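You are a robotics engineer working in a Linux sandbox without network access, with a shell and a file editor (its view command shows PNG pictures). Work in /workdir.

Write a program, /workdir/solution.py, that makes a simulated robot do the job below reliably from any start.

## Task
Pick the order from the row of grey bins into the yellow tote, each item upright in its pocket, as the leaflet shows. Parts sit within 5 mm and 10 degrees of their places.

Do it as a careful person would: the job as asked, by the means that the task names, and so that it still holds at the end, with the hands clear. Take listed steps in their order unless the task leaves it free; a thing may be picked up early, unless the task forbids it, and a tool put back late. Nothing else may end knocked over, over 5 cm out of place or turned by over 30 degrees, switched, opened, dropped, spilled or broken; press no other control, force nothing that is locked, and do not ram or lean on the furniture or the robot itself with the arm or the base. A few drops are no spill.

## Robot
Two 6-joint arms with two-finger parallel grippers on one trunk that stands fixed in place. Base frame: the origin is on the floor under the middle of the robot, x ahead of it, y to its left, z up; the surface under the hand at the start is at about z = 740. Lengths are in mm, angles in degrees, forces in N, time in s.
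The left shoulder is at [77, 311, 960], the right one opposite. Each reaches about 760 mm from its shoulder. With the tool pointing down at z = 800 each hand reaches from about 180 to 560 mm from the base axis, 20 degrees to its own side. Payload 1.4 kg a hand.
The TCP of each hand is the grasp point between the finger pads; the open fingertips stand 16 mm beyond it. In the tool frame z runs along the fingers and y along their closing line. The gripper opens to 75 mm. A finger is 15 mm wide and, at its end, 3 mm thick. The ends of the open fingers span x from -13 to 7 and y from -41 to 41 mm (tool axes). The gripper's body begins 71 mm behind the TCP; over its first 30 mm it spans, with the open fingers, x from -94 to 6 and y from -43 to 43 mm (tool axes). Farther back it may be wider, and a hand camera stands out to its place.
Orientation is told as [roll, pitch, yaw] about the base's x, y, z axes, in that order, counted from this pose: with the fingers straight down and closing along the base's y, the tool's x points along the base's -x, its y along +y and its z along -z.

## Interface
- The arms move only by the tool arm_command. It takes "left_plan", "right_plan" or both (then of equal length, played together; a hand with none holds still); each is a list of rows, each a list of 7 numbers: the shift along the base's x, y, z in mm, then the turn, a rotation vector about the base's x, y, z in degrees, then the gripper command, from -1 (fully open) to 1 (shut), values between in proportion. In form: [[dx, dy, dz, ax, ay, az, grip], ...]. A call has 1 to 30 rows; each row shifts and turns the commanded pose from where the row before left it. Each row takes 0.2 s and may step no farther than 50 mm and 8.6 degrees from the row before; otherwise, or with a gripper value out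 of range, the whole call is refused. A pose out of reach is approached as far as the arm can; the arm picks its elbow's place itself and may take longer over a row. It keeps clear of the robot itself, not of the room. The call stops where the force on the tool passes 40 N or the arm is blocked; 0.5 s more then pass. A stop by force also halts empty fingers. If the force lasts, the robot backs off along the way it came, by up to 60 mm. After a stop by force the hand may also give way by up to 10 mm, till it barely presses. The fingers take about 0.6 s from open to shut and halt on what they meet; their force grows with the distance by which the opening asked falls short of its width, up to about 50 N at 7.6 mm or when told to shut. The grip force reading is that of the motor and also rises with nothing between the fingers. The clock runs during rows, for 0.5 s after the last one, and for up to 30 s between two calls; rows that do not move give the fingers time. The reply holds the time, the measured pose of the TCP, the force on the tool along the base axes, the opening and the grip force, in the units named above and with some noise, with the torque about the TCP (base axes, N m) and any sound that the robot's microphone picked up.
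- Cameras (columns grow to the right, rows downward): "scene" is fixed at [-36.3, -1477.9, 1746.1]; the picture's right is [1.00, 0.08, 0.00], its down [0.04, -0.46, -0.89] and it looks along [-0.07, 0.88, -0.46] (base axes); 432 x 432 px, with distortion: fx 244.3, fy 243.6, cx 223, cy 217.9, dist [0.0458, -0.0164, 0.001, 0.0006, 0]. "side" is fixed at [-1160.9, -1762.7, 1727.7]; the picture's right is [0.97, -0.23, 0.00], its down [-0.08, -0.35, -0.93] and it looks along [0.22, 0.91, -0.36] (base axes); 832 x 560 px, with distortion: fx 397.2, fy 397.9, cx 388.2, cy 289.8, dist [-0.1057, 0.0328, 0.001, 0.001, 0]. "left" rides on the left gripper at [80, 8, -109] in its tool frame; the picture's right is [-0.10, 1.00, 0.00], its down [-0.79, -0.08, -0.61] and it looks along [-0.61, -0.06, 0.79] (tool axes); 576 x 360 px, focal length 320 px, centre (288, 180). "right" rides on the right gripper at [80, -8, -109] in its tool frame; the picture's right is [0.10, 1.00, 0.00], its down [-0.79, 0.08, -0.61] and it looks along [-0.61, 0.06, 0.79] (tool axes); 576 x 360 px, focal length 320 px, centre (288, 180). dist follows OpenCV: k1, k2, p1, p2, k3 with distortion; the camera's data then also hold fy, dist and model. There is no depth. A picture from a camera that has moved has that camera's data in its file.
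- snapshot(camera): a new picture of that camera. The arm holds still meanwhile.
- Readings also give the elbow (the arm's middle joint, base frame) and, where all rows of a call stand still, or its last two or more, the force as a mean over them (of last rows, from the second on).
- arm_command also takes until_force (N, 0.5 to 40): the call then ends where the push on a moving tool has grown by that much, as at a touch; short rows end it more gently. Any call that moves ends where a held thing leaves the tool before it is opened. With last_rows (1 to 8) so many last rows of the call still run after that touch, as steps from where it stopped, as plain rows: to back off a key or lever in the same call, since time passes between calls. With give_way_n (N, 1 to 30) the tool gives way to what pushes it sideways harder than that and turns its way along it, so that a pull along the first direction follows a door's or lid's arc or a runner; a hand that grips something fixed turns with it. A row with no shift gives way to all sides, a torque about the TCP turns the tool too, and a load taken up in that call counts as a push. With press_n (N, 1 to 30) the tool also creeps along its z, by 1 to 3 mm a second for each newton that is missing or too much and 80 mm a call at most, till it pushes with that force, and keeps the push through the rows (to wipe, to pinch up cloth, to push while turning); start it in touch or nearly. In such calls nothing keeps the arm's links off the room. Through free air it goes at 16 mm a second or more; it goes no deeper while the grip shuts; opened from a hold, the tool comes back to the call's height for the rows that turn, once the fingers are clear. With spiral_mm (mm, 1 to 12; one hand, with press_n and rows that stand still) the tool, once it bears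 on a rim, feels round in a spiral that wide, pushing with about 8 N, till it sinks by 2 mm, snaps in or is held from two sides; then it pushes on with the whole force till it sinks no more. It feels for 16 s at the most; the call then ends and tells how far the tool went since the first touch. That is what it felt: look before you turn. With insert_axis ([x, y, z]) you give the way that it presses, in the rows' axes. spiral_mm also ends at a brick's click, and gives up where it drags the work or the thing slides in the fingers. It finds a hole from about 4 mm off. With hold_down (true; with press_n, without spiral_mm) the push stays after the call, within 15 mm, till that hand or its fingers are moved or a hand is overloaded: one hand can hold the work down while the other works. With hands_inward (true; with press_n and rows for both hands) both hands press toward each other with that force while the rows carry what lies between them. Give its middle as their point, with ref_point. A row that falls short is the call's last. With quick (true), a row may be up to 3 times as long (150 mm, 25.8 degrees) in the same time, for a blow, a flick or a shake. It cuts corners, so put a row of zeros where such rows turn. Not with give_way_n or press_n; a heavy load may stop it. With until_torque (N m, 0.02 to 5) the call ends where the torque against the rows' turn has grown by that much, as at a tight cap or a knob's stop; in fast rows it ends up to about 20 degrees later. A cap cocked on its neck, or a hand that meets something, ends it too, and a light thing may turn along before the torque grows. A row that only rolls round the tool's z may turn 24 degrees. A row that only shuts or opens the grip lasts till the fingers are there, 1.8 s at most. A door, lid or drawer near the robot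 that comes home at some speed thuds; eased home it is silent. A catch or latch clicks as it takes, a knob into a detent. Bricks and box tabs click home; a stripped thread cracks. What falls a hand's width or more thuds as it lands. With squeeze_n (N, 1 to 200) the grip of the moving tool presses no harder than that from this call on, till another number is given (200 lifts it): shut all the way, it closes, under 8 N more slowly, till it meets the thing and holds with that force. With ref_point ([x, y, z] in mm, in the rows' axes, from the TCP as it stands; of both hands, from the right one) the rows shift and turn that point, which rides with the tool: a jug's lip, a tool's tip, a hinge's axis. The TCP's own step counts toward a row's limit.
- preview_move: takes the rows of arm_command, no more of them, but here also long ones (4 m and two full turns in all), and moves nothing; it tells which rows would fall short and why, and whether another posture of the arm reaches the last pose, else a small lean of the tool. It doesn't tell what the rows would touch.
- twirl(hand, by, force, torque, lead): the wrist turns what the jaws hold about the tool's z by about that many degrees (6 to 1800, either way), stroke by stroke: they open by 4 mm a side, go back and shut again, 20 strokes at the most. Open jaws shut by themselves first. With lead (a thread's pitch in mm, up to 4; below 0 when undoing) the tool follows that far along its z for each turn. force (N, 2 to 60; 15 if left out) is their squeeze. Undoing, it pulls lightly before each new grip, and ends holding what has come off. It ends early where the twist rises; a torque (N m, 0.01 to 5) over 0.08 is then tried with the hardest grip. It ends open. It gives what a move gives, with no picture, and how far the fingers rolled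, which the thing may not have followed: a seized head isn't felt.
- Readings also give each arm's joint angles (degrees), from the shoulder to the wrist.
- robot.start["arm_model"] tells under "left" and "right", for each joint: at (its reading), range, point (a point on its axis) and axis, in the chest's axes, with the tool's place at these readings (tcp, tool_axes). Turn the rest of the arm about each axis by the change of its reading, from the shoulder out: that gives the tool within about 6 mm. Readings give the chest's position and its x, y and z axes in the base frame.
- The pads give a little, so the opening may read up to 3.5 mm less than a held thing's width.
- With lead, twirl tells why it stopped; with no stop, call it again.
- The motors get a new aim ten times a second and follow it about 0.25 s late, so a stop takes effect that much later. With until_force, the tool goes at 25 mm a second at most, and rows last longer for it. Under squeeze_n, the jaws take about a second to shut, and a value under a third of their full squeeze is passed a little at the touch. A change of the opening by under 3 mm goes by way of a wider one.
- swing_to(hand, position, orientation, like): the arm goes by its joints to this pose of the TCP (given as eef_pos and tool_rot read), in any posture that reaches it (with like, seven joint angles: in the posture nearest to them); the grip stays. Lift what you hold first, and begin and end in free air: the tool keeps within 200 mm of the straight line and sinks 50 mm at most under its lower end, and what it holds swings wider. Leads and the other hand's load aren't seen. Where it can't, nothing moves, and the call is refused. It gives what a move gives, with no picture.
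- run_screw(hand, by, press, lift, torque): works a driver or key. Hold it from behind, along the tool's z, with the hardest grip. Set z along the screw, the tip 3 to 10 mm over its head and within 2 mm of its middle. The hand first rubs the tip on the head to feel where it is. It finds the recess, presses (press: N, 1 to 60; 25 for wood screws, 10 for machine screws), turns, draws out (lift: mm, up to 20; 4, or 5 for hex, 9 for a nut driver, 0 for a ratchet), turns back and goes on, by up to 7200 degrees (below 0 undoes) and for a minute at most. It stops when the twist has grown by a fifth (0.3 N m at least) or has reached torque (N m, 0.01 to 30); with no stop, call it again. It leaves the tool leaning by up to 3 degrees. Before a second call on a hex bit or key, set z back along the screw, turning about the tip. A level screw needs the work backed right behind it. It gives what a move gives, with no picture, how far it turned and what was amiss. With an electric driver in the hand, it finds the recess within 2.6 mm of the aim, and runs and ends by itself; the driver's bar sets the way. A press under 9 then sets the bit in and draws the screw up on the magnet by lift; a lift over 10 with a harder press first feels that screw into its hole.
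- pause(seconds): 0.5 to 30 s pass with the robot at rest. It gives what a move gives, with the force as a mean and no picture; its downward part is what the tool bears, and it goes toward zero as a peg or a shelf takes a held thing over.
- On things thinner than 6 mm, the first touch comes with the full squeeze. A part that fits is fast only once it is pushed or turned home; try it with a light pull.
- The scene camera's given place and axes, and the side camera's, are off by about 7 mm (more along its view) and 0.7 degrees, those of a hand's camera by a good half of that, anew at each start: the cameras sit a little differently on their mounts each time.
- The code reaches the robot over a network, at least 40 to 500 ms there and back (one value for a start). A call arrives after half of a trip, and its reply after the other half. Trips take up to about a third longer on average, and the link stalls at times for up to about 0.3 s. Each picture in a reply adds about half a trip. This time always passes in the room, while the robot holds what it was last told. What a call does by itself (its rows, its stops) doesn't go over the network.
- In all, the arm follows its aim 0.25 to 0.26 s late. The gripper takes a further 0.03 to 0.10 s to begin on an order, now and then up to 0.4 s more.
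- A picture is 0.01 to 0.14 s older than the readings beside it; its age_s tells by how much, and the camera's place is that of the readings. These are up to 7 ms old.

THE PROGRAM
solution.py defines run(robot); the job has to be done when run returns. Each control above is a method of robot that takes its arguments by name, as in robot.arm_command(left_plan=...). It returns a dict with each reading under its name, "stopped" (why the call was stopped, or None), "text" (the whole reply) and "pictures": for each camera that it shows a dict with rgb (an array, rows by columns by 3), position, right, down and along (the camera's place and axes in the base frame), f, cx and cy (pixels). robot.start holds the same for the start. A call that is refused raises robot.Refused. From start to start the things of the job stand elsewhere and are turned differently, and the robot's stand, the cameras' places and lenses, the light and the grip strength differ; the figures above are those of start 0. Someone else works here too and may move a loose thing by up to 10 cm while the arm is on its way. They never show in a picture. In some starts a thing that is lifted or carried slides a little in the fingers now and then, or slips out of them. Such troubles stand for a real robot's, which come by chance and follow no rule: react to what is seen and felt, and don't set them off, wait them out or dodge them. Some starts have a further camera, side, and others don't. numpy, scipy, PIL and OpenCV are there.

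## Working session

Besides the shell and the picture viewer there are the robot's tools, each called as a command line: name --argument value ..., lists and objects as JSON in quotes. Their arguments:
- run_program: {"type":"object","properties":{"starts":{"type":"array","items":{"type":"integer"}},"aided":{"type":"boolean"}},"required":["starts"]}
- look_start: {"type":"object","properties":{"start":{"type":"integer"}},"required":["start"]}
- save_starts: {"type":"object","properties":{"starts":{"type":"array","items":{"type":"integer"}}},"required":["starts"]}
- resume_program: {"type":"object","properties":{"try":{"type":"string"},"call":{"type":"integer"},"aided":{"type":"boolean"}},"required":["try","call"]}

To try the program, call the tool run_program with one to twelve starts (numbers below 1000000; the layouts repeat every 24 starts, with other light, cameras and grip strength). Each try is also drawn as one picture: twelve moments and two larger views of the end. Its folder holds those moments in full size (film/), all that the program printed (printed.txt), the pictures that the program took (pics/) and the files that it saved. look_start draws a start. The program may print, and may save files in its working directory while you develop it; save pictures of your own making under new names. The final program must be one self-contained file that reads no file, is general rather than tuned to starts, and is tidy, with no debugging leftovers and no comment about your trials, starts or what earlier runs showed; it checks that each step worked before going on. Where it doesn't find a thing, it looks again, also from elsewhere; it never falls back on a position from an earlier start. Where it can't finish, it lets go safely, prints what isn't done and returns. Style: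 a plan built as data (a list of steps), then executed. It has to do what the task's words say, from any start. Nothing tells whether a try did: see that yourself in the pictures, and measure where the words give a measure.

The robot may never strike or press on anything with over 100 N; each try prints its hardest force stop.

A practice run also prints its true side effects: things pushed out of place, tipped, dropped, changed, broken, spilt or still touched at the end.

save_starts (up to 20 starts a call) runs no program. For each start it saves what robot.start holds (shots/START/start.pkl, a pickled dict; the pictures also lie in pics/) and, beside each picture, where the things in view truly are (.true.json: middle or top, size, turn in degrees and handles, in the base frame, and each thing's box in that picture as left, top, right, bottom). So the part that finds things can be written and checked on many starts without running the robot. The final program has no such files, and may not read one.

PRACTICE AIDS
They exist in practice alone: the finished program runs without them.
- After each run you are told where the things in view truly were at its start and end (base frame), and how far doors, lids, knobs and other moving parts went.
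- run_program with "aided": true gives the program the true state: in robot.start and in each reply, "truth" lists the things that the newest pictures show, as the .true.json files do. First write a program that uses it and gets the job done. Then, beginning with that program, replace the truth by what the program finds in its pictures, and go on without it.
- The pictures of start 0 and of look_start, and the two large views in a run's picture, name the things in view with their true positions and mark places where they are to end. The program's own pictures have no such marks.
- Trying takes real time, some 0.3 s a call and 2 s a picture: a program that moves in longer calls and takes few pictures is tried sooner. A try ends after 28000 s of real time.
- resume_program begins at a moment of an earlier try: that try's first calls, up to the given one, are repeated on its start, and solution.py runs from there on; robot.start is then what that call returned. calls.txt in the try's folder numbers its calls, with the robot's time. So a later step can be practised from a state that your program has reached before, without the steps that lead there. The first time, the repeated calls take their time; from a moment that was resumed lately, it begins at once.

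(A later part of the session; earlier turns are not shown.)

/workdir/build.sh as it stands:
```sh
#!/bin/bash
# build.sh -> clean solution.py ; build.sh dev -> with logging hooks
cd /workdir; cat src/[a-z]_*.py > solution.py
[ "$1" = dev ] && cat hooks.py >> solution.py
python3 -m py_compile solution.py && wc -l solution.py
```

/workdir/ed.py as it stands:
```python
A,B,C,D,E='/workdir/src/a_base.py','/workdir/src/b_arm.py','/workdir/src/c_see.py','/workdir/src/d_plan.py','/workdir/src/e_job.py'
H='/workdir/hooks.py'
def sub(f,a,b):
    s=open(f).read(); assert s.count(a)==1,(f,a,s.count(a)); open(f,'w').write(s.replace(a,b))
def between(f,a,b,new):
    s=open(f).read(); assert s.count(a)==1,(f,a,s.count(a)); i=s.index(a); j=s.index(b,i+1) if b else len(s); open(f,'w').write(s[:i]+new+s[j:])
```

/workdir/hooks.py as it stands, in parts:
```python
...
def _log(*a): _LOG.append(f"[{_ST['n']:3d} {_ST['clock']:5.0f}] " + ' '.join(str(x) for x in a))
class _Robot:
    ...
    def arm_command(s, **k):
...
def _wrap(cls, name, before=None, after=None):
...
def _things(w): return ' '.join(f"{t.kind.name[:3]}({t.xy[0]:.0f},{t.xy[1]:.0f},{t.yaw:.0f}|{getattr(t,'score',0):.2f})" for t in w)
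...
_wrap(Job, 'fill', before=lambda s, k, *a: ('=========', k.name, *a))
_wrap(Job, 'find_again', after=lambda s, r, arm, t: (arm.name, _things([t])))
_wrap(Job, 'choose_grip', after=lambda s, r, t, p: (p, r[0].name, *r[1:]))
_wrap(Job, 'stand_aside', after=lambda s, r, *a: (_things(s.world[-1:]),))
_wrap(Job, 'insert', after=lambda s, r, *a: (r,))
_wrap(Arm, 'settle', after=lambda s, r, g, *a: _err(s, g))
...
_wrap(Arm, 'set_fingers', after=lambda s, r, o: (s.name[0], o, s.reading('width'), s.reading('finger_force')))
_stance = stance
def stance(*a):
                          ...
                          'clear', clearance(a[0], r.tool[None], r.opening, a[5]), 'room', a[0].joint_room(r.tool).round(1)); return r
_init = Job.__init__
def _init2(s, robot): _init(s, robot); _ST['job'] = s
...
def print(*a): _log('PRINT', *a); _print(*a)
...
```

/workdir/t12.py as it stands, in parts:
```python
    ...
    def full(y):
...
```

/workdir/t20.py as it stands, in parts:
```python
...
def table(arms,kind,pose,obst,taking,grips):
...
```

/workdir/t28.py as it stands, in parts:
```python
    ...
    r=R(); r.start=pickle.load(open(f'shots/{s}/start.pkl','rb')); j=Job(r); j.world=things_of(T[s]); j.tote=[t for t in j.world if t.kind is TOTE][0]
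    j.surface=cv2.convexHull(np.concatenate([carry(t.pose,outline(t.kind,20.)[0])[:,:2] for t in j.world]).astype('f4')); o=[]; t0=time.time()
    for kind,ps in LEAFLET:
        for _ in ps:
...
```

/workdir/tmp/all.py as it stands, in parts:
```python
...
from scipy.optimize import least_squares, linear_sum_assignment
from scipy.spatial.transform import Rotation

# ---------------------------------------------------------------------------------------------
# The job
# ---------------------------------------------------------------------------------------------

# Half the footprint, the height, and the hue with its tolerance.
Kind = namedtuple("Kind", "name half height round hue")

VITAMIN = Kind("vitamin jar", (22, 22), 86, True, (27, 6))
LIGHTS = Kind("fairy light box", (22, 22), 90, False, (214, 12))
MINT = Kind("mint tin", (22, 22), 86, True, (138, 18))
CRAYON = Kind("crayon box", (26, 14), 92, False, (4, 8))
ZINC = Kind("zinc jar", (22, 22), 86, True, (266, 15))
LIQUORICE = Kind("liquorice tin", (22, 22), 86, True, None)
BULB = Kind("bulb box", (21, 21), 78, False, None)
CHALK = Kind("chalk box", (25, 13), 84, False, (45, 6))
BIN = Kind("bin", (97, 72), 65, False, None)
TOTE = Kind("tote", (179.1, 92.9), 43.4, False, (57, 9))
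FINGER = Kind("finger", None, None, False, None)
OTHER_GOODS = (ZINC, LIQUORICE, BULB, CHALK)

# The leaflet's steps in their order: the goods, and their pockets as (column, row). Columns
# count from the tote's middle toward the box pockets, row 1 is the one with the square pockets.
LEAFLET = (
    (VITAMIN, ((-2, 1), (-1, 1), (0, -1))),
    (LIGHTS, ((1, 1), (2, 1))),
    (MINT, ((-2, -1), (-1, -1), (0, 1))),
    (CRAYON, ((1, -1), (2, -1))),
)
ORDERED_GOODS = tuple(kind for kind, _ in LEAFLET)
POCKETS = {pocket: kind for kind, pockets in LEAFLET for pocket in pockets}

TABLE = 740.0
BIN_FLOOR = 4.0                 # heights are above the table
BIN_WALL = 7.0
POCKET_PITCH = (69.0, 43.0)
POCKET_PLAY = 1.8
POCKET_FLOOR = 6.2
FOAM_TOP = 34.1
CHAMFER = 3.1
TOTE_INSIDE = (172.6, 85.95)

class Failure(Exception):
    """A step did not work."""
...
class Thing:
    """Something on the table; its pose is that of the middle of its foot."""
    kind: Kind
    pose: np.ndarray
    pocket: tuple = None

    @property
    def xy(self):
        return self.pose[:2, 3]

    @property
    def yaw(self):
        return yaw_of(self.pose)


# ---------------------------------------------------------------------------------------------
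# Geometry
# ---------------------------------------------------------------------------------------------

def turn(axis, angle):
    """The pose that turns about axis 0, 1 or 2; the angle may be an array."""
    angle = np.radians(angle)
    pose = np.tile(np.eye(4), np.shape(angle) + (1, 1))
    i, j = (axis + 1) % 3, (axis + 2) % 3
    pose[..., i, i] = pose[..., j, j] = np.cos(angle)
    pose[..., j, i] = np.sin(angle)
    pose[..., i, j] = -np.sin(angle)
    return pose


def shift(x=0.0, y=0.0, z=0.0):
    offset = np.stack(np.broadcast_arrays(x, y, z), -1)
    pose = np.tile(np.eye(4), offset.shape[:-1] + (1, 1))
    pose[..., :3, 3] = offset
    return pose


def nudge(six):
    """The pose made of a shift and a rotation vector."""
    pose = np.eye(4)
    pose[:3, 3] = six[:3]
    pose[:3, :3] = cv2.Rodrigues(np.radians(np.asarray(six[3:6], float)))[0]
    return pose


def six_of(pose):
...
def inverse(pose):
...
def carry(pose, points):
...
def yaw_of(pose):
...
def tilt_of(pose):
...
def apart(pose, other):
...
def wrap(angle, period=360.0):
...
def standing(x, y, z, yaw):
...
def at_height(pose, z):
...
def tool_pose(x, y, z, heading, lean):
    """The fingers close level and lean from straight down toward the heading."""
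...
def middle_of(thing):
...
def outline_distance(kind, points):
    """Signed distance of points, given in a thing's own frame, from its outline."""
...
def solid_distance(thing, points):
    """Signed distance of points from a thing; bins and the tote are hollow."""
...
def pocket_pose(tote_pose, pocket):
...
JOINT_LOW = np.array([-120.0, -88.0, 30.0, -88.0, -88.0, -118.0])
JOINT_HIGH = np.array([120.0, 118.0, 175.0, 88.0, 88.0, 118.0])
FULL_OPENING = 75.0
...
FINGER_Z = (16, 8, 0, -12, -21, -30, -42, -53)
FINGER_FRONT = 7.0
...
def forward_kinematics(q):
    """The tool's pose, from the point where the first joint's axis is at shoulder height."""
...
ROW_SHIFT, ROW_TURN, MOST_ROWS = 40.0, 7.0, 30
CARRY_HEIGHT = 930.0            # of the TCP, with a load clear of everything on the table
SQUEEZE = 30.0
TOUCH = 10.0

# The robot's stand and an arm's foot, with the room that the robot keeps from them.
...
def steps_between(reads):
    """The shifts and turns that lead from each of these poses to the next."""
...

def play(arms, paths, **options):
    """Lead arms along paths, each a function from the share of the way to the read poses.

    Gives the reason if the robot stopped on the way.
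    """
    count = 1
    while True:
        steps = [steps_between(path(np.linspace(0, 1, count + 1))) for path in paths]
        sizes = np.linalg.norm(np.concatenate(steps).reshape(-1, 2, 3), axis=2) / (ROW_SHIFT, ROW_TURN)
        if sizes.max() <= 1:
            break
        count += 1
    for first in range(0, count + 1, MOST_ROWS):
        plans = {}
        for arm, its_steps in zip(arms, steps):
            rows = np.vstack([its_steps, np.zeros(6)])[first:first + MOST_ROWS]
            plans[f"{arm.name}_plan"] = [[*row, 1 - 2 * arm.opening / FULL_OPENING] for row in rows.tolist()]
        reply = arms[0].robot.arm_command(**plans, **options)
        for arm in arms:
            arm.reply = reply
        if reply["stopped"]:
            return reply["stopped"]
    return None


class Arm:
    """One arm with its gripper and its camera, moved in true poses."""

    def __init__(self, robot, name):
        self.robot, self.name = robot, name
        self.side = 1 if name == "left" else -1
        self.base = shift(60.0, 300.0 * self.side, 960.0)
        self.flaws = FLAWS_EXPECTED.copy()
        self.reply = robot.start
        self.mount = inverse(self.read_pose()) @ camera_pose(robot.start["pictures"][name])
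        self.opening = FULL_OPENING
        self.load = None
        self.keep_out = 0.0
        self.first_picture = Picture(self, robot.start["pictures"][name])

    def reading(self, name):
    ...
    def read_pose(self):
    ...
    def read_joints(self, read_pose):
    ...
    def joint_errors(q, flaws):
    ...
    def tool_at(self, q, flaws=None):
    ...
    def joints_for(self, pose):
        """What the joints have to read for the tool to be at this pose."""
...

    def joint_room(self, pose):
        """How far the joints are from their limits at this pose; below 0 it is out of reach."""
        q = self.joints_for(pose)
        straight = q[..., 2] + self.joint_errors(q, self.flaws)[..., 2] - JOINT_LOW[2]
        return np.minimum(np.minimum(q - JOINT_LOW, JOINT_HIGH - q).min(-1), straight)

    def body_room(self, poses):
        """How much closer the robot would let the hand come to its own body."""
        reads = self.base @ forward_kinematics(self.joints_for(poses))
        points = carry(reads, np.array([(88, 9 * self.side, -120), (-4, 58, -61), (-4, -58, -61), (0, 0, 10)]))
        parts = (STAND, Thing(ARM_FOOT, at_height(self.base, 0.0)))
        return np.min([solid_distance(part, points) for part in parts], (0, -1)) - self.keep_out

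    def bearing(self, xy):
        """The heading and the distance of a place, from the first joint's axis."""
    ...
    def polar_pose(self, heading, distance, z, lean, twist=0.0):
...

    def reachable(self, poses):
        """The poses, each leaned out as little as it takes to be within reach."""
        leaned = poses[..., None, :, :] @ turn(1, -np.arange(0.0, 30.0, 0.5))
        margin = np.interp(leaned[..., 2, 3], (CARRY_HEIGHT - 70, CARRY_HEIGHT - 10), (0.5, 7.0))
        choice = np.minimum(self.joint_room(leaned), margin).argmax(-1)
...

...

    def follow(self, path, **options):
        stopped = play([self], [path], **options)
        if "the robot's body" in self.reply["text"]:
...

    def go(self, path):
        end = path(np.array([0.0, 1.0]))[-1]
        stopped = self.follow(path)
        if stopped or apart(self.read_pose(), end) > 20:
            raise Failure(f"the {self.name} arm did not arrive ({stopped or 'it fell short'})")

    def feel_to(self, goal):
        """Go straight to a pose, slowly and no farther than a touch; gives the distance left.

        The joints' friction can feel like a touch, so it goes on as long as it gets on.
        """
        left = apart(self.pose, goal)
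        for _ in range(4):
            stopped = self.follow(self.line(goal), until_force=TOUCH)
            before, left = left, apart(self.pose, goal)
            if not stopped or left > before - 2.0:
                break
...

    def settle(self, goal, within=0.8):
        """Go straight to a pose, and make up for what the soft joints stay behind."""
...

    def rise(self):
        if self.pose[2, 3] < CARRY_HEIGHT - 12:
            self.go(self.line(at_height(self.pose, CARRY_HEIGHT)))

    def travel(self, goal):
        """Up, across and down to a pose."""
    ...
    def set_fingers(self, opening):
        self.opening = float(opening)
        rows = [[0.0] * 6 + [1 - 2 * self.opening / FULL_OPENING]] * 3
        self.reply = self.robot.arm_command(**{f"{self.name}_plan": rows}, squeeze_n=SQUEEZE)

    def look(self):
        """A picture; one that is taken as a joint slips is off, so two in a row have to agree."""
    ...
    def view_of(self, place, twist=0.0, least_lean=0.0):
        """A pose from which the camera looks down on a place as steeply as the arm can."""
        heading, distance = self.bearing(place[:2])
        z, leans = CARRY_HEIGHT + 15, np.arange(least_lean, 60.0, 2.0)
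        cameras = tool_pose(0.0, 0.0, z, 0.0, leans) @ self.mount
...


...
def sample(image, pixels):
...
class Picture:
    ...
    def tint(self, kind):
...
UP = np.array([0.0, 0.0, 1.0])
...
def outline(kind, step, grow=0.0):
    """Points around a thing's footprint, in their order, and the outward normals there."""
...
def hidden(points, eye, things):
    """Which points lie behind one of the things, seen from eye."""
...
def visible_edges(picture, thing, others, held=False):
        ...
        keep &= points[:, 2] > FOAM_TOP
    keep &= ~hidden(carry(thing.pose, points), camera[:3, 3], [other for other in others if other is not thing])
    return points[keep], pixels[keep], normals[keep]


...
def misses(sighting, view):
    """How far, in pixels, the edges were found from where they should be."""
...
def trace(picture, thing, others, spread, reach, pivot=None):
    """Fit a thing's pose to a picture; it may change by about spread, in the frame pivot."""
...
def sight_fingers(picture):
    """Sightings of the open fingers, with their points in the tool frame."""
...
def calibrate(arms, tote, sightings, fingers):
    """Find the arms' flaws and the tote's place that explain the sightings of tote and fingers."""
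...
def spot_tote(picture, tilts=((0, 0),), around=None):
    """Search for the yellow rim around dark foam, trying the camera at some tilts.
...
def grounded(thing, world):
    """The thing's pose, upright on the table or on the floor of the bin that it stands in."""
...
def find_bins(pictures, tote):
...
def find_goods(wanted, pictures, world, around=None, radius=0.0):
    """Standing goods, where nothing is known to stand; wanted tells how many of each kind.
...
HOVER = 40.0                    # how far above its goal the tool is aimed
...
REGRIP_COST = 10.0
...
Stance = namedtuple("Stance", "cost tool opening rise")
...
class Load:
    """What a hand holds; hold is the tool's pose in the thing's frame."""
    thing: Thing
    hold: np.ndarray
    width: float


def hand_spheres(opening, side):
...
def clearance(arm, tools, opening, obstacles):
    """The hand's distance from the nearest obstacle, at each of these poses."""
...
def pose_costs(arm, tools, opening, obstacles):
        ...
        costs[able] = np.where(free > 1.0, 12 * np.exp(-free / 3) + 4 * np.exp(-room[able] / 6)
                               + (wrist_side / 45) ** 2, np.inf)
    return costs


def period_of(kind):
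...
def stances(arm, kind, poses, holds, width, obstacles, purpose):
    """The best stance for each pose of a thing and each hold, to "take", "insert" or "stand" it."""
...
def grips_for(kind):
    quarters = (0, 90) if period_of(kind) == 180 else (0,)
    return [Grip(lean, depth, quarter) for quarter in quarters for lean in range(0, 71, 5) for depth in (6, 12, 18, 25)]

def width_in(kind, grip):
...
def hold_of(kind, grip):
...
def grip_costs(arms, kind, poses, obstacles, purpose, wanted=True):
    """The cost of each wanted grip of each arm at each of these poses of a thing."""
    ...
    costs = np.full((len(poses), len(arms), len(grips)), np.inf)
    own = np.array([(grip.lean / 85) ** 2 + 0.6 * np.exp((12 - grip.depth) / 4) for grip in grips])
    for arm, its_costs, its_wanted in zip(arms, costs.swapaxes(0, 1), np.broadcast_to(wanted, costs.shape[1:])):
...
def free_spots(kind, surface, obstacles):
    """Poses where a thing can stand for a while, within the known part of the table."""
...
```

View /workdir/tmp/m.png

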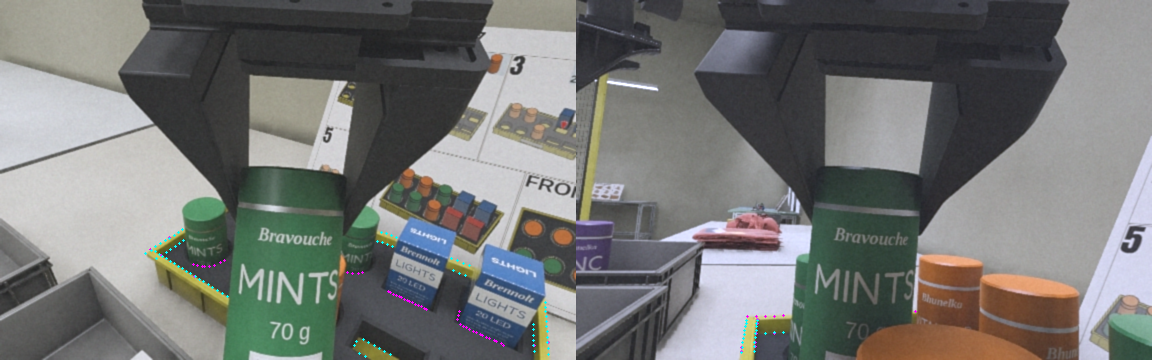

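```bash
cd /workdir && mkdir -p old && cp -r src old/src_015 && python3 - <<'E'
from ed import *
# ---------------- arm ----------------
sub(B,'''CARRY_HEIGHT = 930.0            # of the TCP, with a load clear of everything on the table
SQUEEZE = 30.0
TOUCH = 10.0
''','''CARRY_HEIGHT = 942.0            # of the TCP, with a load clear of everything on the table
SQUEEZE = 30.0
TOUCHES = (10.0, 15.0, 21.0)    # the pushes that count as a touch, tried in turn
SHARES = np.linspace(0, 1, 49)  # how a path is sampled
''')
between(B,'def play(','class Arm:','''def play(arms, paths, **options):
    """Lead arms along paths of read poses, together; gives the reason if the robot stopped."""
    steps = np.array([steps_between(path) for path in paths])
    sizes = np.linalg.norm(steps.reshape(len(paths), -1, 2, 3), axis=3) / (ROW_SHIFT, ROW_TURN)
    effort = np.concatenate([[0.0], np.cumsum(sizes.max((0, 2)) + 1e-6)])
    marks = np.linspace(0, effort[-1], int(effort[-1]) + 2)
    plans = {}
    for arm, path in zip(arms, paths):
        reads = shift(*(np.interp(marks, effort, values) for values in path[:, :3, 3].T))
        reads[:, :3, :3] = Slerp(effort, Rotation.from_matrix(path[:, :3, :3]))(marks).as_matrix()
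        plans[f"{arm.name}_plan"] = [[*row, arm.grip] for row in steps_between(reads).tolist() + [[0.0] * 6]]
    for first in range(0, len(marks), MOST_ROWS):
        reply = arms[0].robot.arm_command(**{name: rows[first:first + MOST_ROWS] for name, rows in plans.items()},
                                          **options)
        for arm in arms:
            arm.reply = reply
        if reply["stopped"]:
            return reply["stopped"]
    return None


''')
sub(A,'import Rotation\n','import Rotation, Slerp\n')
sub(B,'''        self.keep_out = 0.0
''','''        self.keep_out = 0.0
        self.misgivings = []            # tool poses at which something went wrong
''')
between(B,'    def reachable(','    def follow(','''    @property
    def grip(self):
        return 1 - 2 * self.opening / FULL_OPENING

    def reachable(self, poses):
        """The poses, each leaned outward as little as it takes to be within reach.

        They lean about the foot of the load, which so keeps to its way.
        """
        pivots = (poses @ inverse(self.load.hold) if self.load else poses)[:, None, :3, 3]
        frames = standing(*np.moveaxis(pivots, -1, 0), self.bearing(pivots[..., :2])[0])
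        leaned = frames @ turn(1, -np.arange(0.0, 30.0, 0.5)) @ inverse(frames) @ poses[:, None]
        q = self.joints_for(leaned)
        room = np.minimum(self.elbow_room(q), JOINT_HIGH[3] - q[..., 3])
        margins = np.interp(poses[:, None, 2, 3], (CARRY_HEIGHT - 70, CARRY_HEIGHT - 10), (0.5, 7.0))
        return leaned[np.arange(len(poses)), np.minimum(room, margins).argmax(1)]

    def path_through(self, poses):
        reads = self.base @ forward_kinematics(self.joints_for(self.reachable(poses)))
        reads[0] = self.read_pose()
        return reads

    def line(self, goal):
        start = self.pose
        turned = Rotation.from_matrix(start[:3, :3].T @ goal[:3, :3]).as_rotvec()
        poses = shift(*np.outer(goal[:3, 3] - start[:3, 3], SHARES)) @ start
        poses[:, :3, :3] = start[:3, :3] @ Rotation.from_rotvec(np.outer(SHARES, turned)).as_matrix()
        return self.path_through(poses)

    def arc(self, goal):
        """A path by the joints, which never sinks below the straight line."""
        start, end = self.read_joints(self.read_pose()), self.joints_for(self.reachable(goal[None])[0])
        poses = self.tool_at(start + np.outer(SHARES, end - start))
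        heights = poses[:, 2, 3]
        poses[:, 2, 3] = np.maximum(heights, heights[0] + SHARES * (heights[-1] - heights[0]))
        return self.path_through(poses)

''')
between(B,'    def joint_room(','    def body_room(','''    def elbow_room(self, q):
        return q[..., 2] + np.minimum(self.joint_errors(q, self.flaws)[..., 2], 0) - JOINT_LOW[2]

    def joint_room(self, pose):
        """How far the joints are from their limits at this pose; below 0 it is out of reach."""
        q = self.joints_for(pose)
        return np.minimum(np.minimum(q - JOINT_LOW, JOINT_HIGH - q).min(-1), self.elbow_room(q))

''')
between(B,'    def go(','    def settle(','''    def go(self, path):
        stopped = self.follow(path)
        if stopped or apart(self.read_pose(), path[-1]) > 20:
            raise Failure(f"the {self.name} arm did not arrive ({stopped or 'it fell short'})")

    def feel_to(self, goal):
        """Go straight to a pose, slowly and no farther than a touch; gives the distance left.

        The joints' friction can feel like a touch, so a stop is tried with a firmer push.
        """
        for touch in TOUCHES:
            if not self.follow(self.line(goal), until_force=touch) or apart(self.pose, goal) < 3.0:
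                break
        return apart(self.pose, goal)

''')
sub(B,'''        if self.pose[2, 3] < CARRY_HEIGHT - 12:''','''        if self.pose[2, 3] < CARRY_HEIGHT - 15:''')
sub(B,'''        rows = [[0.0] * 6 + [1 - 2 * self.opening / FULL_OPENING]] * 3
''','''        rows = [[0.0] * 6 + [self.grip]] * 3
''')
sub(B,'z, leans = CARRY_HEIGHT + 15,','z, leans = CARRY_HEIGHT + 3,')

# ---------------- seeing ----------------
sub(C,'''    keep &= ~hidden(carry(thing.pose, points)''','''    if thing.kind is TOTE:
        for other in others:
            if other.pocket:
                keep &= outline_distance(other.kind, points - pocket_pose(np.eye(4), other.pocket)[:3, 3]) > 8
    keep &= ~hidden(carry(thing.pose, points)''')
sub(C,'''# ---------------------------------------------------------------------------------------------
# Finding things in views from above''','''# ---------------------------------------------------------------------------------------------
# Following a thing that slides in the fingers
# ---------------------------------------------------------------------------------------------

GRAINS = (4.0, 2.0, 1.0)
SLIDE_SPREAD = np.array([15, 1.5, 15, 2, 15, 2])
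SLIDES = np.mgrid[-24:25:2.0, 0:1, -12:33:2.0, 0:1, -36:37:4.0, 0:1].reshape(6, -1).T

# Points on a held thing and, for each grain, how they looked and how much that counts.
Imprint = namedtuple("Imprint", "points looks weights")


def markings(picture, kind, grain):
    """The details of a picture that change little with the light: in colour and in brightness."""
    brightness = picture.rgb.mean(-1) + 10
    layers = np.dstack([np.minimum(picture.tint(kind) / brightness, 0.6) / 2, np.log(brightness)])
    return cv2.GaussianBlur(layers, (0, 0), grain) - cv2.GaussianBlur(layers, (0, 0), 2 * grain)


def imprint_of(picture, thing, others):
    """How a thing of known pose looks in a picture."""
    pixels = np.stack(np.meshgrid(*(np.arange(8.0, 2 * middle - 8, 2.0) for middle in picture.centre)), -1)
    camera = picture.camera
    rays = np.dstack([(pixels - picture.centre) / picture.focal, np.ones(pixels.shape[:2])]) @ camera[:3, :3].T
    rays /= np.linalg.norm(rays, axis=2, keepdims=True)
    points, gaps = np.zeros_like(rays) + camera[:3, 3], np.full(pixels.shape[:2], np.inf)
    for _ in range(20):
        ahead = solid_distance(thing, points)
        points += rays * (ahead * (ahead < gaps))[..., None]
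        gaps = np.minimum(gaps, ahead)
    covered = np.zeros(gaps.shape, np.uint8)
    covered[gaps < 3.0] = hidden(points[gaps < 3.0], camera[:3, 3], others)
    keep = (gaps < 3.0) & (cv2.dilate(covered, np.ones((9, 9), np.uint8)) == 0)
    inside = 2 * cv2.distanceTransform((keep & (gaps < 0.3)).astype(np.uint8), cv2.DIST_L2, 3)[keep]
    return Imprint(carry(inverse(thing.pose), points[keep]),
                   [sample(markings(picture, thing.kind, grain), pixels[keep]) for grain in GRAINS],
                   [np.c_[np.ones(len(inside)), inside > 3 * grain] for grain in GRAINS])


def slide_of(values):
    x, y, z, roll, pitch, yaw = np.moveaxis(values, -1, 0)
    return shift(x, y, z) @ turn(0, roll) @ turn(2, yaw) @ turn(1, pitch)


def follow_slide(picture, kind, imprint, hold):
    """The hold that makes the imprint fit the picture.

    Also gives how well it fits, up to 1, and by how many pixels the thing has moved.
    """
    tool, rest = inverse(picture.camera) @ picture.tool, inverse(hold)
    layers = [markings(picture, kind, grain) for grain in GRAINS]

    def pixels_for(values, some=slice(None)):
        seen = carry(tool @ slide_of(values) @ rest, imprint.points[some])
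        return picture.focal * seen[..., :2] / seen[..., 2:] + picture.centre

    def differences(values, level, some=slice(None)):
        pixels = pixels_for(values, some)
        in_view = np.clip((picture.centre - abs(pixels - picture.centre)).min(-1, keepdims=True) / 8, 0, 1)
        now, then = (in_view * imprint.weights[level][some] * looks
                     for looks in (sample(layers[level], pixels), imprint.looks[level][some]))
        now, then = (part / np.sqrt((part ** 2).sum((-2, -1), keepdims=True) + 1e-3) for part in (now, then))
        return (now - then).reshape(*values.shape[:-1], -1)

    def refined(values):
        stiffness = 2e-3 / SLIDE_SPREAD ** 2
        for level in np.repeat(range(len(GRAINS)), 6):
            errors, *nudged = differences(values + np.vstack([np.zeros(6), 0.2 * np.eye(6)]), level)
            slopes = (np.array(nudged) - errors) / 0.2
            values = values - np.linalg.solve(slopes @ slopes.T + np.diag(stiffness),
                                              slopes @ errors + stiffness * values)
        return 1 - (differences(values, level) ** 2).sum() / 2, values

    misfits = (differences(SLIDES, 0, slice(None, None, len(imprint.points) // 300 + 1)) ** 2).sum(1)
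    match, values = max(map(refined, [np.zeros(6), *SLIDES[np.argsort(misfits)[:4]]]), key=lambda fit: fit[0])
    moved = abs(pixels_for(values) - pixels_for(np.zeros(6)))[:, 1].mean()
    return inverse(slide_of(values) @ rest), match, moved


# ---------------------------------------------------------------------------------------------
# Finding things in views from above''')

# ---------------- planning ----------------
sub(D,'''    hold: np.ndarray
    width: float
''','''    hold: np.ndarray
    width: float
    imprint: Imprint
''')
sub(D,'''                               + (wrist_side / 45) ** 2, np.inf)
''','''                               + (wrist_side / 45) ** 2, np.inf)
        for failed in arm.misgivings:
            costs[able] += 5 * np.exp(-((six_of(inverse(failed) @ tools[able]) / 20) ** 2).sum(1))
''')
sub(D,'for depth in (6, 12, 18, 25)]','for depth in (6, 12, 18, 25, 32)]')
sub(D,'0.6 * np.exp((12 - grip.depth) / 4)','1.0 * np.exp((12 - grip.depth) / 7)')
E
cat > src/e_job.py <<'E'


# ---------------------------------------------------------------------------------------------
# The steps
# ---------------------------------------------------------------------------------------------

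# Views of the whole table: inward heading, distance from the first joint's axis, height, lean.
SURVEY_VIEWS = ((-35, 280, 1020, 6), (-15, 380, 1020, 14), (-8, 240, 1000, 0),
                (10, 380, 1020, 14), (18, 260, 1000, 0), (42, 300, 1010, 5))
# Views of the tote, to calibrate on: distance short of its middle, height, lean, inward twist.
TOTE_VIEWS = ((130, 935, 12, -20), (90, 905, 30, 10), (130, 895, 45, -20), (200, 910, 58, 0))

ANYWHERE_NEAR = np.array([30, 30, 20, 5, 5, 5.0])
TOTE_SPREAD = np.array([15, 15, 1.5, 0.3, 0.3, 4])
CLOSE_SPREAD = np.array([3, 3, 2, 0.3, 0.3, 0.5])
AIM_SPREAD = np.array([5, 5, 1.5, 0.3, 0.3, 3])
POCKET_SPREAD = np.array([5, 5, 4.5, 2, 2, 3])
EASY_REACH = 7.0                # the cost of a pocket up to which the tote stays where it is
MOST_PULL = 45.0
TRIES = 5


class Job:
    """What is known of the table, and the steps that change it."""

    def __init__(self, robot):
        self.arms = [Arm(robot, "left"), Arm(robot, "right")]
        self.tote = None
        self.tote_home = None
        self.surface = None
        self.world = []
        self.asides = cycle((0.0, 9.0, -8.0))

    def without(self, thing):
        return [other for other in self.world if other is not thing]

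    def loose(self, kind):
        return [thing for thing in self.world if thing.kind is kind and not thing.pocket]

    def empty_pockets(self, kind):
        """The farthest comes first, as the hand has to reach over the nearer ones."""
        filled = {thing.pocket for thing in self.world}
        pockets = [pocket for pocket, its_kind in POCKETS.items() if its_kind is kind and pocket not in filled]
        return sorted(pockets, key=lambda pocket: -pocket_pose(self.tote.pose, pocket)[0, 3])

    def place_tote(self, pose):
        self.tote.pose = pose
        for thing in self.world:
            if thing.pocket:
                thing.pose = pocket_pose(pose, thing.pocket)

    def park(self, arms):
        for arm in arms:
            inward, *rest = SURVEY_VIEWS[0]
            goal = arm.polar_pose(-arm.side * inward, *rest)
            if apart(arm.pose, goal) > 30:
                arm.travel(goal)

    def make_way_for(self, arm):
        self.park([other for other in self.arms if other is not arm])

    def nearer_arm(self, xy):
        """The arm that is nearer to a place, with the other one out of its way."""
        arm = min(self.arms, key=lambda arm: arm.bearing(xy)[1])
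        self.make_way_for(arm)
        arm.rise()
        return arm

    # ----- Looking -----

    def sweep(self):
        """Pictures of the whole table from both hands, each time from other headings."""
        pictures, aside = [], next(self.asides)
        for arm in self.arms:
            self.make_way_for(arm)
            arm.rise()
            arm.opening = 0.0
            for inward, *rest in SURVEY_VIEWS:
                arm.travel(arm.polar_pose(-arm.side * (inward + aside), *rest))
                pictures.append(arm.look())
        return pictures

    def tote_view(self, arm, back, z, lean, twist):
        heading, distance = arm.bearing(self.tote.xy)
        poses = np.array([arm.polar_pose(heading, distance - back - more, z, lean, -arm.side * twist)
                          for more in range(0, 250, 5)])
        return poses[np.minimum(arm.joint_room(poses), 6.0).argmax()]

    def calibrate_arm(self, arm, sightings, fingers):
        """Add this arm's views of the tote and of its fingers to the sightings, and calibrate."""
        self.make_way_for(arm)
        arm.opening = FULL_OPENING
        for view in TOTE_VIEWS:
            arm.travel(self.tote_view(arm, *view))
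            picture = arm.look()
            fingers += sight_fingers(picture)
            if any(sighting.picture.arm is arm for sighting in sightings):
                fit = trace(picture, self.tote, [], ANYWHERE_NEAR, 25)
            else:
                tilts = [(roll, pitch) for roll in range(-6, 7, 3) for pitch in range(-6, 10, 3)]
                _, pose = spot_tote(picture, tilts, self.tote.xy)
                fit = max((trace(picture, Thing(TOTE, pose @ turn(2, flip)), [], ANYWHERE_NEAR, 10)
                           for flip in (0, 180)), key=lambda fit: fit.match)
                if fit.match < 0.8 or sightings and abs(wrap(yaw_of(fit.pose) - self.tote.yaw)) > 20:
                    raise Failure(f"the {arm.name} camera does not make out the tote")
                if not sightings:
                    self.tote.pose = standing(*fit.pose[:2, 3], TABLE, yaw_of(fit.pose))
            if fit.match > 0.7 and len(fit.sighting.points) > 100:
                sightings.append(fit.sighting)
                calibrate(self.arms, self.tote, sightings, fingers)

    def get_bearings(self):
        """Find the tote, calibrate both arms on it, and find what else stands on the table."""
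        pictures = self.sweep()
        score, pose = max(map(spot_tote, pictures), key=lambda spotted: spotted[0])
        if score < 0.15:
            raise Failure("the tote is not to be seen")
        self.tote, sightings = Thing(TOTE, pose), []
        fingers = [sighting for arm in self.arms for sighting in sight_fingers(arm.first_picture)]
        for arm in reversed(self.arms):
            self.calibrate_arm(arm, sightings, fingers)
        for picture in pictures:
            fit = trace(picture, self.tote, [], ANYWHERE_NEAR, 15)
            if fit.match > 0.8 and len(fit.sighting.points) > 120:
                sightings.append(fit.sighting)
        calibrate(self.arms, self.tote, sightings, fingers)
        errors = [np.median(abs(misses(sighting, inverse(sighting.picture.camera) @ self.tote.pose)))
                  for sighting in sightings]
        if max(errors) > 1.5:
            raise Failure("the views of the tote do not agree")
        self.tote_home = self.tote.xy.copy()
        self.take_stock(pictures)
        corners = [carry(thing.pose, outline(thing.kind, 20.0)[0])[:, :2] for thing in self.world]
        self.surface = cv2.convexHull(np.concatenate(corners).astype(np.float32))

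    def take_stock(self, pictures):
        """Find the bins, and all goods that are not in their pockets yet."""
        self.world = [self.tote] + [thing for thing in self.world if thing.pocket]
        self.world += find_bins(pictures, self.tote)
        wanted = {**{kind: len(self.empty_pockets(kind)) for kind in ORDERED_GOODS}, **dict.fromkeys(OTHER_GOODS, 1)}
        self.world += find_goods(wanted, pictures, self.world)

    def look_at_tote(self):
        arm = self.nearer_arm(self.tote.xy)
        arm.travel(arm.view_of(self.tote.pose[:3, 3]))
        self.find_tote(arm.look())

    def look_again(self):
        pictures = self.sweep()
        self.look_at_tote()
        self.take_stock(pictures)

    def count_goods(self):
        """Everything that the order needs has to be found before the hands go among the goods."""
        for looks_left in (2, 1, 0):
            missing = [kind.name for kind in ORDERED_GOODS if len(self.loose(kind)) < len(self.empty_pockets(kind))]
            if not missing:
                return
            if looks_left:
                self.look_again()
        raise Failure("not found: " + ", ".join(missing))

    def in_the_way(self, picture):
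        """What may hide something in a picture: the things on the table, and the load."""
        load = picture.arm.load
        return self.world + ([Thing(load.thing.kind, picture.tool @ inverse(load.hold))] if load else [])

    def find_tote(self, picture):
        """Bring the tote's place up to date; it may have been moved."""
        known = standing(*self.tote.xy, TABLE, self.tote.yaw)
        self.place_tote(known)
        fit = trace(picture, self.tote, self.in_the_way(picture), TOTE_SPREAD, 10)
        if fit.match < 0.7:
            _, pose = spot_tote(picture, around=self.tote.xy)
            if pose is not None:
                self.place_tote(pose @ turn(2, 180.0 * (abs(wrap(yaw_of(pose) - self.tote.yaw)) > 90)))
                fit = max(fit, trace(picture, self.tote, self.in_the_way(picture), TOTE_SPREAD, 15),
                          key=lambda fit: fit.match)
        self.place_tote(fit.pose if fit.match > 0.6 else known)
        if fit.match <= 0.6:
            raise Failure("the tote does not show well enough")

    def refresh(self, pictures, around):
        """Bring the loose goods around a place up to date; gives those that were seen."""
        near = [thing for kind in ORDERED_GOODS for thing in self.loose(kind)
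                if np.linalg.norm(thing.xy - around) < 150]
        wanted = {kind: sum(thing.kind is kind for thing in near) for kind in ORDERED_GOODS if self.empty_pockets(kind)}
        found = find_goods(wanted, pictures, [thing for thing in self.world if thing not in near], around, 185.0)
        ways = np.array([[min(apart(thing.pose, other.pose), 125.0) if thing.kind is other.kind else 125.0
                          for other in found] for thing in near]).reshape(len(near), len(found))
        seen = []
        for row, column in zip(*linear_sum_assignment(np.sqrt(ways))):
            if ways[row, column] < 125:
                near[row].pose = found[column].pose
                seen.append(near[row])
        self.world += [other for other in found if not any(other.pose is thing.pose for thing in seen)]
        return seen

    def find_again(self, thing):
        """Look at a thing and its neighbours, as they may have been moved."""
        arm, pictures = self.nearer_arm(thing.xy), []
        arm.opening = FULL_OPENING
        for twist, higher in ((0.0, 0.0), (25.0, 40.0), (-25.0, 40.0)):
            arm.travel(shift(z=higher) @ arm.view_of(thing.pose[:3, 3] + 70 * UP, twist, higher / 4))
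            pictures.append(arm.look())
            if thing in self.refresh(pictures, thing.xy.copy()):
                return
        self.world.remove(thing)
        raise Failure(f"the {thing.kind.name} is no longer where it was")

    @staticmethod
    def has_slid(arm, picture):
        """Whether the load has slid in the fingers; if so, the hold is brought up to date."""
        load = arm.load
        hold, match, moved = follow_slide(picture, load.thing.kind, load.imprint, load.hold)
        if match > 0.4 and moved > 3.0:
            load.hold = hold
            return True
        return False

    def sits_right(self, thing, picture):
        fit = trace(picture, thing, self.world, POCKET_SPREAD, 10)
        return fit.match > 0.3 and apart(middle_of(Thing(thing.kind, fit.pose)), middle_of(thing)) < 10

    # ----- Deciding -----

    def insert_costs(self, kind, pockets, obstacles):
        poses = np.array([pocket_pose(self.tote.pose, pocket) for pocket in pockets])
        return grip_costs(self.arms, kind, poses, obstacles, "insert")

    def hardest_pocket(self):
        """The cost of the hardest pocket, as they are filled in their turn."""
        obstacles, costs = [self.tote], []
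        for kind in ORDERED_GOODS:
            for pocket in self.empty_pockets(kind):
                costs.append(self.insert_costs(kind, [pocket], obstacles).min())
                obstacles.append(Thing(kind, pocket_pose(self.tote.pose, pocket)))
        return max(costs)

    def onward_costs(self, kind, pocket, obstacles):
        """Free spots to change the grip at, and the cost of going on from each to the pocket."""
        insert = self.insert_costs(kind, [pocket], obstacles)[0]
        spots = free_spots(kind, self.surface, obstacles)
        easiest = insert <= np.sort(insert, axis=None)[7]
        onward = grip_costs(self.arms, kind, spots, obstacles, "take", easiest & np.isfinite(insert)) + insert
        onward = onward.min((1, 2))
        best = np.argsort(onward)[:np.clip(np.isfinite(onward).sum(), 1, 200)]
        return spots[best], onward[best]

    def choose_thing(self, kind):
        """The thing for the next pocket, such that the rest of its kind have good ways too."""
        things, pockets = self.loose(kind), self.empty_pockets(kind)
        takes = [grip_costs(self.arms, kind, thing.pose[None], self.without(thing), "take")[0] for thing in things]
        costs = np.array([[min((take + insert).min(), take.min() + insert.min() + REGRIP_COST, 1e3)
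                           for take in takes] for insert in self.insert_costs(kind, pockets, self.world)])
        costs[0] *= 1.5
        rows, columns = linear_sum_assignment(costs[:len(things)])
        return things[columns[0]], pockets[rows[0]]

    def choose_grip(self, thing, pocket):
        """The arm and the grip that bring the thing into the pocket, or else to a spot on the way."""
        kind, others = thing.kind, self.without(thing)
        take = grip_costs(self.arms, kind, thing.pose[None], others, "take")[0]
        insert = self.insert_costs(kind, [pocket], others)[0]
        costs = take + insert
        if costs.min() > take.min() + insert.min() + REGRIP_COST:
            spots, onward = self.onward_costs(kind, pocket, others)
            wanted = np.isfinite(take) & [grip.depth == 25 and grip.lean % 10 == 0 for grip in grips_for(kind)]
            stand = grip_costs(self.arms, kind, spots, others, "stand", wanted | (take == take.min()))
            costs = np.minimum(costs, take + (stand + onward[:, None, None]).min(0) + REGRIP_COST / 2)
        if not np.isfinite(costs.min()):
            raise Failure(f"there is no way to bring the {kind.name} into its pocket")
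        arm, grip = np.unravel_index(costs.argmin(), costs.shape)
        return self.arms[arm], grips_for(kind)[grip], (take + insert)[arm, grip] == costs.min()

    # ----- Drawing the tote within reach -----

    def room_to_pull(self):
        """How much farther the tote may come toward the robot."""
        ways = np.arange(0.0, MOST_PULL, 1.0)
        rims = carry(shift(-ways) @ self.tote.pose, outline(TOTE, 5.0)[0] + 30 * UP)
        gaps = np.min([solid_distance(thing, rims).min(1) for thing in self.without(self.tote)], 0)
        allowed = np.linalg.norm(self.tote.xy - np.outer(ways, (1, 0)) - self.tote_home, axis=1) < MOST_PULL
        return ways[np.append(allowed & (gaps > 4), False)[1:].argmin()]

    def hook_pose(self, arm):
        """The shut fingers on the foam, just inside the tote's near wall and at this arm's end."""
        frame = standing(*self.tote.xy, TABLE + FOAM_TOP, wrap(self.tote.yaw + 90, 180))
        leans = np.arange(10.0, 50.0)
        inside = 3.0 + (TOTE.height - FOAM_TOP) * np.tan(np.radians(leans))
        poses = (frame @ tool_pose(inside - TOTE_INSIDE[1], 150.0 * arm.side, 0.0, 0.0, leans)
                 @ shift(-FINGER_FRONT, 0.0, -FINGER_Z[0]))
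        return poses[np.minimum(arm.joint_room(shift(z=HOVER) @ poses), 12.0).argmax()]

    def pull_tote(self, way):
        hooks = [self.hook_pose(arm) for arm in self.arms]
        self.park(self.arms)
        for arm, hook in zip(self.arms, hooks):
            if min(clearance(arm, shift(-np.linspace(0, way, 5)) @ hook, 0.0, self.without(self.tote))) < 2:
                raise Failure("there is no room for the hands at the tote")
            arm.opening = 0.0
            arm.travel(shift(z=HOVER) @ hook)
            arm.settle(shift(z=15.0) @ hook)
            arm.feel_to(shift(z=-1.0) @ hook)
        goals = [shift(-way) @ arm.pose for arm in self.arms]
        for _ in range(2):
            play(self.arms, [arm.line(goal) for arm, goal in zip(self.arms, goals)], until_force=TOUCHES[-1])
        for offset in (shift(8.0, 0.0, 3.0), shift(z=HOVER)):
            play(self.arms, [arm.line(offset @ arm.pose) for arm in self.arms])
        self.place_tote(shift(2.0 - way) @ self.tote.pose)

    def draw_tote_near(self):
        """Pull the tote a little toward the robot, if some pocket is hard to reach."""
        for _ in range(3):
            if self.hardest_pocket() < EASY_REACH or self.room_to_pull() < 5:
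                return
            self.pull_tote(self.room_to_pull())
            self.look_at_tote()

    # ----- Handling the goods -----

    def aim_at(self, arm, thing, tool):
        """Hover over a stance at a thing until the pictures agree; gives the thing's pose as seen."""
        seen, relative = thing.pose, inverse(thing.pose) @ tool
        height = max(tool[2, 3] + HOVER, thing.pose[2, 3] + thing.kind.height + 24)
        arm.travel(at_height(tool, height))
        for _ in range(3):
            fit = trace(arm.look(), Thing(thing.kind, seen), self.without(thing), AIM_SPREAD, 20)
            if fit.match < 0.35 or np.linalg.norm(fit.pose[:2, 3] - thing.xy) > 14:
                break
            before, seen = seen, standing(*fit.pose[:3, 3], yaw_of(fit.pose))
            arm.settle(at_height(seen @ relative, height), 1.5)
            if np.linalg.norm(seen[:2, 3] - before[:2, 3]) < 4:
                return seen
        raise Failure(f"the {thing.kind.name} is not where it was seen")

    def take(self, arm, thing, grip):
        kind, others = thing.kind, self.without(thing)
        hold, width = hold_of(kind, grip), width_in(kind, grip)
        plan = stance(arm, kind, thing.pose, hold, width, others, "take")
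        self.make_way_for(arm)
        arm.rise()
        arm.opening = plan.opening
        arm.misgivings.append(plan.tool)
        goal = self.aim_at(arm, thing, plan.tool) @ inverse(thing.pose) @ plan.tool
        if arm.feel_to(goal) > 7.0:
            raise Failure(f"the hand met something on its way to the {kind.name}")
        arm.settle(goal, 1.2)
        arm.set_fingers(0.0)
        if not -4.0 < arm.reading("width") - width < 0.5:
            arm.set_fingers(plan.opening)
            raise Failure(f"the fingers did not close on the {kind.name}")
        arm.misgivings.pop()
        hold = hold @ inverse(nudge(six_of(inverse(arm.pose) @ goal) * (1, 0, 1, 0, 1, 0)))
        picture = arm.look()
        arm.load = Load(thing, hold, width, imprint_of(picture, Thing(kind, picture.tool @ inverse(hold)), others))
        self.world.remove(thing)
        arm.rise()

    def bring_over(self, arm, poses, purpose, costs=0.0):
        """Hold the load upright above the best of these poses, planning anew if it slides.

        Gives the stance and a picture from there, or None if this hold doesn't allow any.
        """
        load = arm.load
        for _ in range(4):
            plans = stances(arm, load.thing.kind, poses, load.hold[None], load.width, self.world, purpose)
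            totals = plans.cost[:, 0] + costs
            if not np.isfinite(totals.min()):
                break
            plan = Stance(*(part[totals.argmin(), 0] for part in plans))
            arm.travel(shift(z=HOVER + 4 - plan.rise) @ plan.tool)
            picture = arm.look()
            if not self.has_slid(arm, picture):
                return plan, picture
        return None

    def let_go(self, arm, opening):
        """Open the fingers and draw back a little; gives the thing, where it was left."""
        load, arm.load = arm.load, None
        load.thing.pose = arm.pose @ inverse(load.hold)
        load.thing.pose = grounded(load.thing, self.world)
        self.world.append(load.thing)
        arm.set_fingers(opening)
        return load.thing

    def stand_aside(self, arm, pocket):
        """Stand the load on a free spot, if possible one from which the pocket can be reached."""
        kind = arm.load.thing.kind
        arm.rise()
        self.has_slid(arm, arm.look())
        spots, onward = self.onward_costs(kind, pocket, self.world)
        arrival = (self.bring_over(arm, spots, "stand", onward)
                   or self.bring_over(arm, free_spots(kind, self.surface, self.world), "stand"))
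        if not arrival:
            raise Failure(f"there is no free spot for the {kind.name}")
        plan, _ = arrival
        arm.settle(shift(z=14.0) @ plan.tool, 1.5)
        if arm.feel_to(shift(z=-4.0) @ plan.tool) > 14.0:
            arm.misgivings.append(plan.tool)
            raise Failure(f"the {kind.name} met something as it was put down")
        self.let_go(arm, plan.opening)
        arm.rise()

    def lower_into(self, arm, plan, picture):
        """Lower the load from above a pocket; tells whether it went in."""
        seat, tote = inverse(self.tote.pose) @ plan.tool, self.tote
        for looks_left in (1, 0):
            fit = trace(picture, tote, self.in_the_way(picture), CLOSE_SPREAD, 8)
            before, tote = tote, Thing(TOTE, fit.pose if fit.match > 0.7 else tote.pose)
            goal = tote.pose @ seat
            arm.settle(shift(z=HOVER - 4 - plan.rise) @ goal)
            if apart(before.pose @ seat, goal) < 4 or not looks_left:
                break
            picture = arm.look()
        depth = FOAM_TOP - POCKET_FLOOR - plan.rise
        arm.feel_to(shift(z=depth - 9.0) @ goal)
        arm.feel_to(at_height(arm.pose, goal[2, 3] - 1.5))
        return arm.pose[2, 3] - goal[2, 3] < 0.35 * depth + 1.0

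    def insert(self, arm, pocket):
        """Put the load into the pocket; gives the thing, or None if this grip doesn't do."""
        middle = (pocket_pose(self.tote.pose, pocket)[:3, 3] + self.tote.pose[:3, 3]) / 2
        arm.travel(arm.view_of(middle + 30 * UP, least_lean=10.0))
        picture = arm.look()
        self.has_slid(arm, picture)
        self.find_tote(picture)
        for _ in range(2):
            arrival = self.bring_over(arm, pocket_pose(self.tote.pose, pocket)[None], "insert")
            if not arrival:
                break
            if self.lower_into(arm, *arrival):
                thing = self.let_go(arm, arrival[0].opening)
                thing.pose, thing.pocket = pocket_pose(self.tote.pose, pocket), pocket
                arm.go(arm.line(shift(z=HOVER + 5) @ arm.pose))
                return thing
            arm.rise()
        return None

    def check_pocket(self, arm, thing):
        """See from close by, or else from above, that a thing stands in its pocket."""
        for twist in (0.0, 25.0, None):
            if self.sits_right(thing, arm.look()):
                return
            if twist is not None:
                arm.travel(arm.view_of(thing.pose[:3, 3] + 70 * UP, twist, 10.0))
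        self.world.remove(thing)
        raise Failure(f"the {thing.kind.name} does not stand in its pocket")

    def fill(self, kind):
        """Bring one thing of this kind into its pocket, changing the grip on the way if need be."""
        for _ in range(3):
            if not self.loose(kind):
                self.look_again()
            if not self.loose(kind):
                raise Failure(f"no {kind.name} is to be seen")
            thing, pocket = self.choose_thing(kind)
            self.find_again(thing)
            arm, grip, direct = self.choose_grip(thing, pocket)
            self.take(arm, thing, grip)
            if direct and self.insert(arm, pocket):
                return self.check_pocket(arm, thing)
            self.stand_aside(arm, pocket)
        raise Failure(f"the {kind.name} does not get into its pocket")

    def free_hands(self):
        """Put down whatever is held, and lift the hands."""
        for arm in self.arms:
            if arm.load:
                self.stand_aside(arm, self.empty_pockets(arm.load.thing.kind)[0])
            arm.rise()

    def clear_hands(self):
        self.park(self.arms)


Step = namedtuple("Step", "text action arguments")
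LAST_STEP = Step("take the hands clear", Job.clear_hands, ())


def build_plan():
    plan = [Step("find the tote and the goods", Job.get_bearings, ()),
            Step("count the goods", Job.count_goods, ()),
            Step("have the tote within reach", Job.draw_tote_near, ())]
    for kind, pockets in LEAFLET:
        plan += [Step(f"put {kind.name} {number + 1} into its pocket", Job.fill, (kind,))
                 for number in range(len(pockets))]
    return plan


def carry_out(robot, job, step):
    """Try a step a few times, each with free hands; tells whether it worked."""
    for _ in range(TRIES):
        try:
            job.free_hands()
            step.action(job, *step.arguments)
            return True
        except (Failure, robot.Refused) as trouble:
            print(f"{step.text}: {trouble}")
    return False


def run(robot):
    job, plan = Job(robot), build_plan()
    while plan and carry_out(robot, job, plan[0]):
        plan.pop(0)
    if not carry_out(robot, job, LAST_STEP):
        plan.append(LAST_STEP)
    for step in plan:
        print(f"Not done: {step.text}")
E
python3 - <<'E'
from ed import *
sub(H,"_wrap(Job, 'find_again', after=lambda s, r, arm, t: (arm.name, _things([t])))","_wrap(Job, 'refresh', after=lambda s, r, *a: (_things(r), 'loose', sum(len(s.loose(k)) for k in ORDERED_GOODS)))\n_wrap(Job, 'hardest_pocket', after=lambda s, r: (r,))\n_wrap(Job, 'pull_tote', before=lambda s, w: (w,))\n_wrap(Job, 'lower_into', after=lambda s, r, *a: (r,))\n_wrap(Job, 'bring_over', after=lambda s, r, arm, p, purpose, *a: (purpose, r and _plan(arm, r[0], s.world)))")
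sub(H,"_wrap(Job, 'insert', after=lambda s, r, *a: (r,))","_wrap(Job, 'insert', after=lambda s, r, *a: (bool(r),))")
between(H,"_stance = stance","_init = Job","""def _plan(arm, r, obstacles):
    return f"cost {r.cost:.1f} open {r.opening} rise {r.rise} {r.tool[:3, 3]} hd {yaw_of(r.tool @ turn(1, 180)):.0f} lean {180 - tilt_of(r.tool):.0f} clear {clearance(arm, r.tool[None], r.opening, obstacles)} room {arm.joint_room(r.tool):.1f}"
_stance = stance
def stance(*a):
    r = _stance(*a); _log('  stance', a[-1], _plan(a[0], r, a[5])); return r
_follow_slide = follow_slide
def follow_slide(picture, kind, imprint, hold):
    h, m, px = _follow_slide(picture, kind, imprint, hold)
    _log('  SLID' if px > 3 else '  still', 'pic', picture.number, f'match {m:.2f} px {px:.1f} n {len(imprint.points)}', six_of(inverse(h) @ hold))
    _REC[picture.number - 1]['fits'].append(('check_load', kind.name, picture.tool @ inverse(hold), picture.tool @ inverse(h), m, True, None))
    return h, m, px
""")
sub('/workdir/t28.py',"o=[]; t0=time.time()\n","""o=[]; t0=time.time(); j.tote_home=j.tote.xy.copy()
    if j.hardest_pocket()>EASY_REACH:
        w=j.room_to_pull(); o.append(f'PULL{w:.0f}')
        for a in j.arms: h=j.hook_pose(a); o.append(f'({180-tilt_of(h):.0f},{min(clearance(a,shift(-np.linspace(0,w,5))@h,0.,j.without(j.tote))):.0f})')
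        j.place_tote(shift(2-w)@j.tote.pose)
""")
E
./build.sh dev && (python3 t28.py 1 8 12 6 0 > tmp/o1 & python3 t28.py 17 9 10 4 21 > tmp/o2; wait; cat tmp/o1 tmp/o2)
```

```text
1763 solution.py
1 PULL31 (16,34) (37,-14) l50/25:1+1 l45/12:3+1 l25/25:1+1 l60/6:4+13 l50/12:3+11 l45/18:1+2 l25/18:1+1 r40/25R:1+1 r40/18:2+3 r55/6:6+6 6s
8 PULL39 (28,5) (36,8) l55/18:2+2 l55/32:2+1 l45/12:6+2 r60/12:3+3 l0/32R:0+8 l65/6:3+7 l40/25:1+1 l40/25:2+1 r45/6:3+3 r35/32R:0+4 5s
12 PULL44 (20,19) (21,22) l50/25:1+1 l40/25:0+1 l35/18:1+1 r45/18:1+1 r50/18:1+2 r60/6:5+4 l35/25:1+1 l25/25:1+1 r25/25:0+1 r40/12:1+3 5s
6 l55/25:1+1 l60/12:2+4 l45/12:3+2 r60/6:4+3 l45/32R:1+2 r60/12:2+6 r60/25:3+3 r60/6:5+4 r35/18:1+1 r35/6:6+5 4s
0 l40/25:0+0 l35/25:0+1 l30/25:1+0 r50/25:3+1 r55/6:4+4 l50/18:3+2 l25/25:1+1 r65/25:2+6 r40/12:5+1 l45/6:3+5 6s
17 PULL44 (34,20) (31,0) l60/25:1+1 l60/12:3+5 l50/12:1+3 r60/12:3+2 r55/18:3+2 r65/12:2+9 l40/25:1+1 l55/18:2+3 r45/25:2+1 r40/12:2+3 4s
9 l40/25:0+1 l40/25:1+1 l30/25:0+0 l65/12:3+9 l55/12:3+5 l45/18:1+2 l30/25:1+1 l20/18:2+1 l50/25:1+1 r70/12:3+5 7s
10 l45/25:0+1 l45/18:2+1 l60/6:6+3 l20/25:1+1 l0/25:2+1 r40/25:1+1 r45/25:1+1 l30/18:3+1 r15/32R:0+1 r5/18R:2+3 7s
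4 l40/25:0+1 l35/25:0+0 l45/25:1+1 l10/32:0+0 l25/25:1+1 r25/25:0+1 r20/25:1+0 r15/25:1+0 r60/12:6+3 r45/12:2+4 9s
21 l50/25:1+1 l40/25:0+1 l45/18:2+3 l30/25:0+1 l30/18:1+2 r55/18:2+2 r45/25:1+1 l35/18:1+2 r15/32R:0+1 r5/32R:0+4 6s
```

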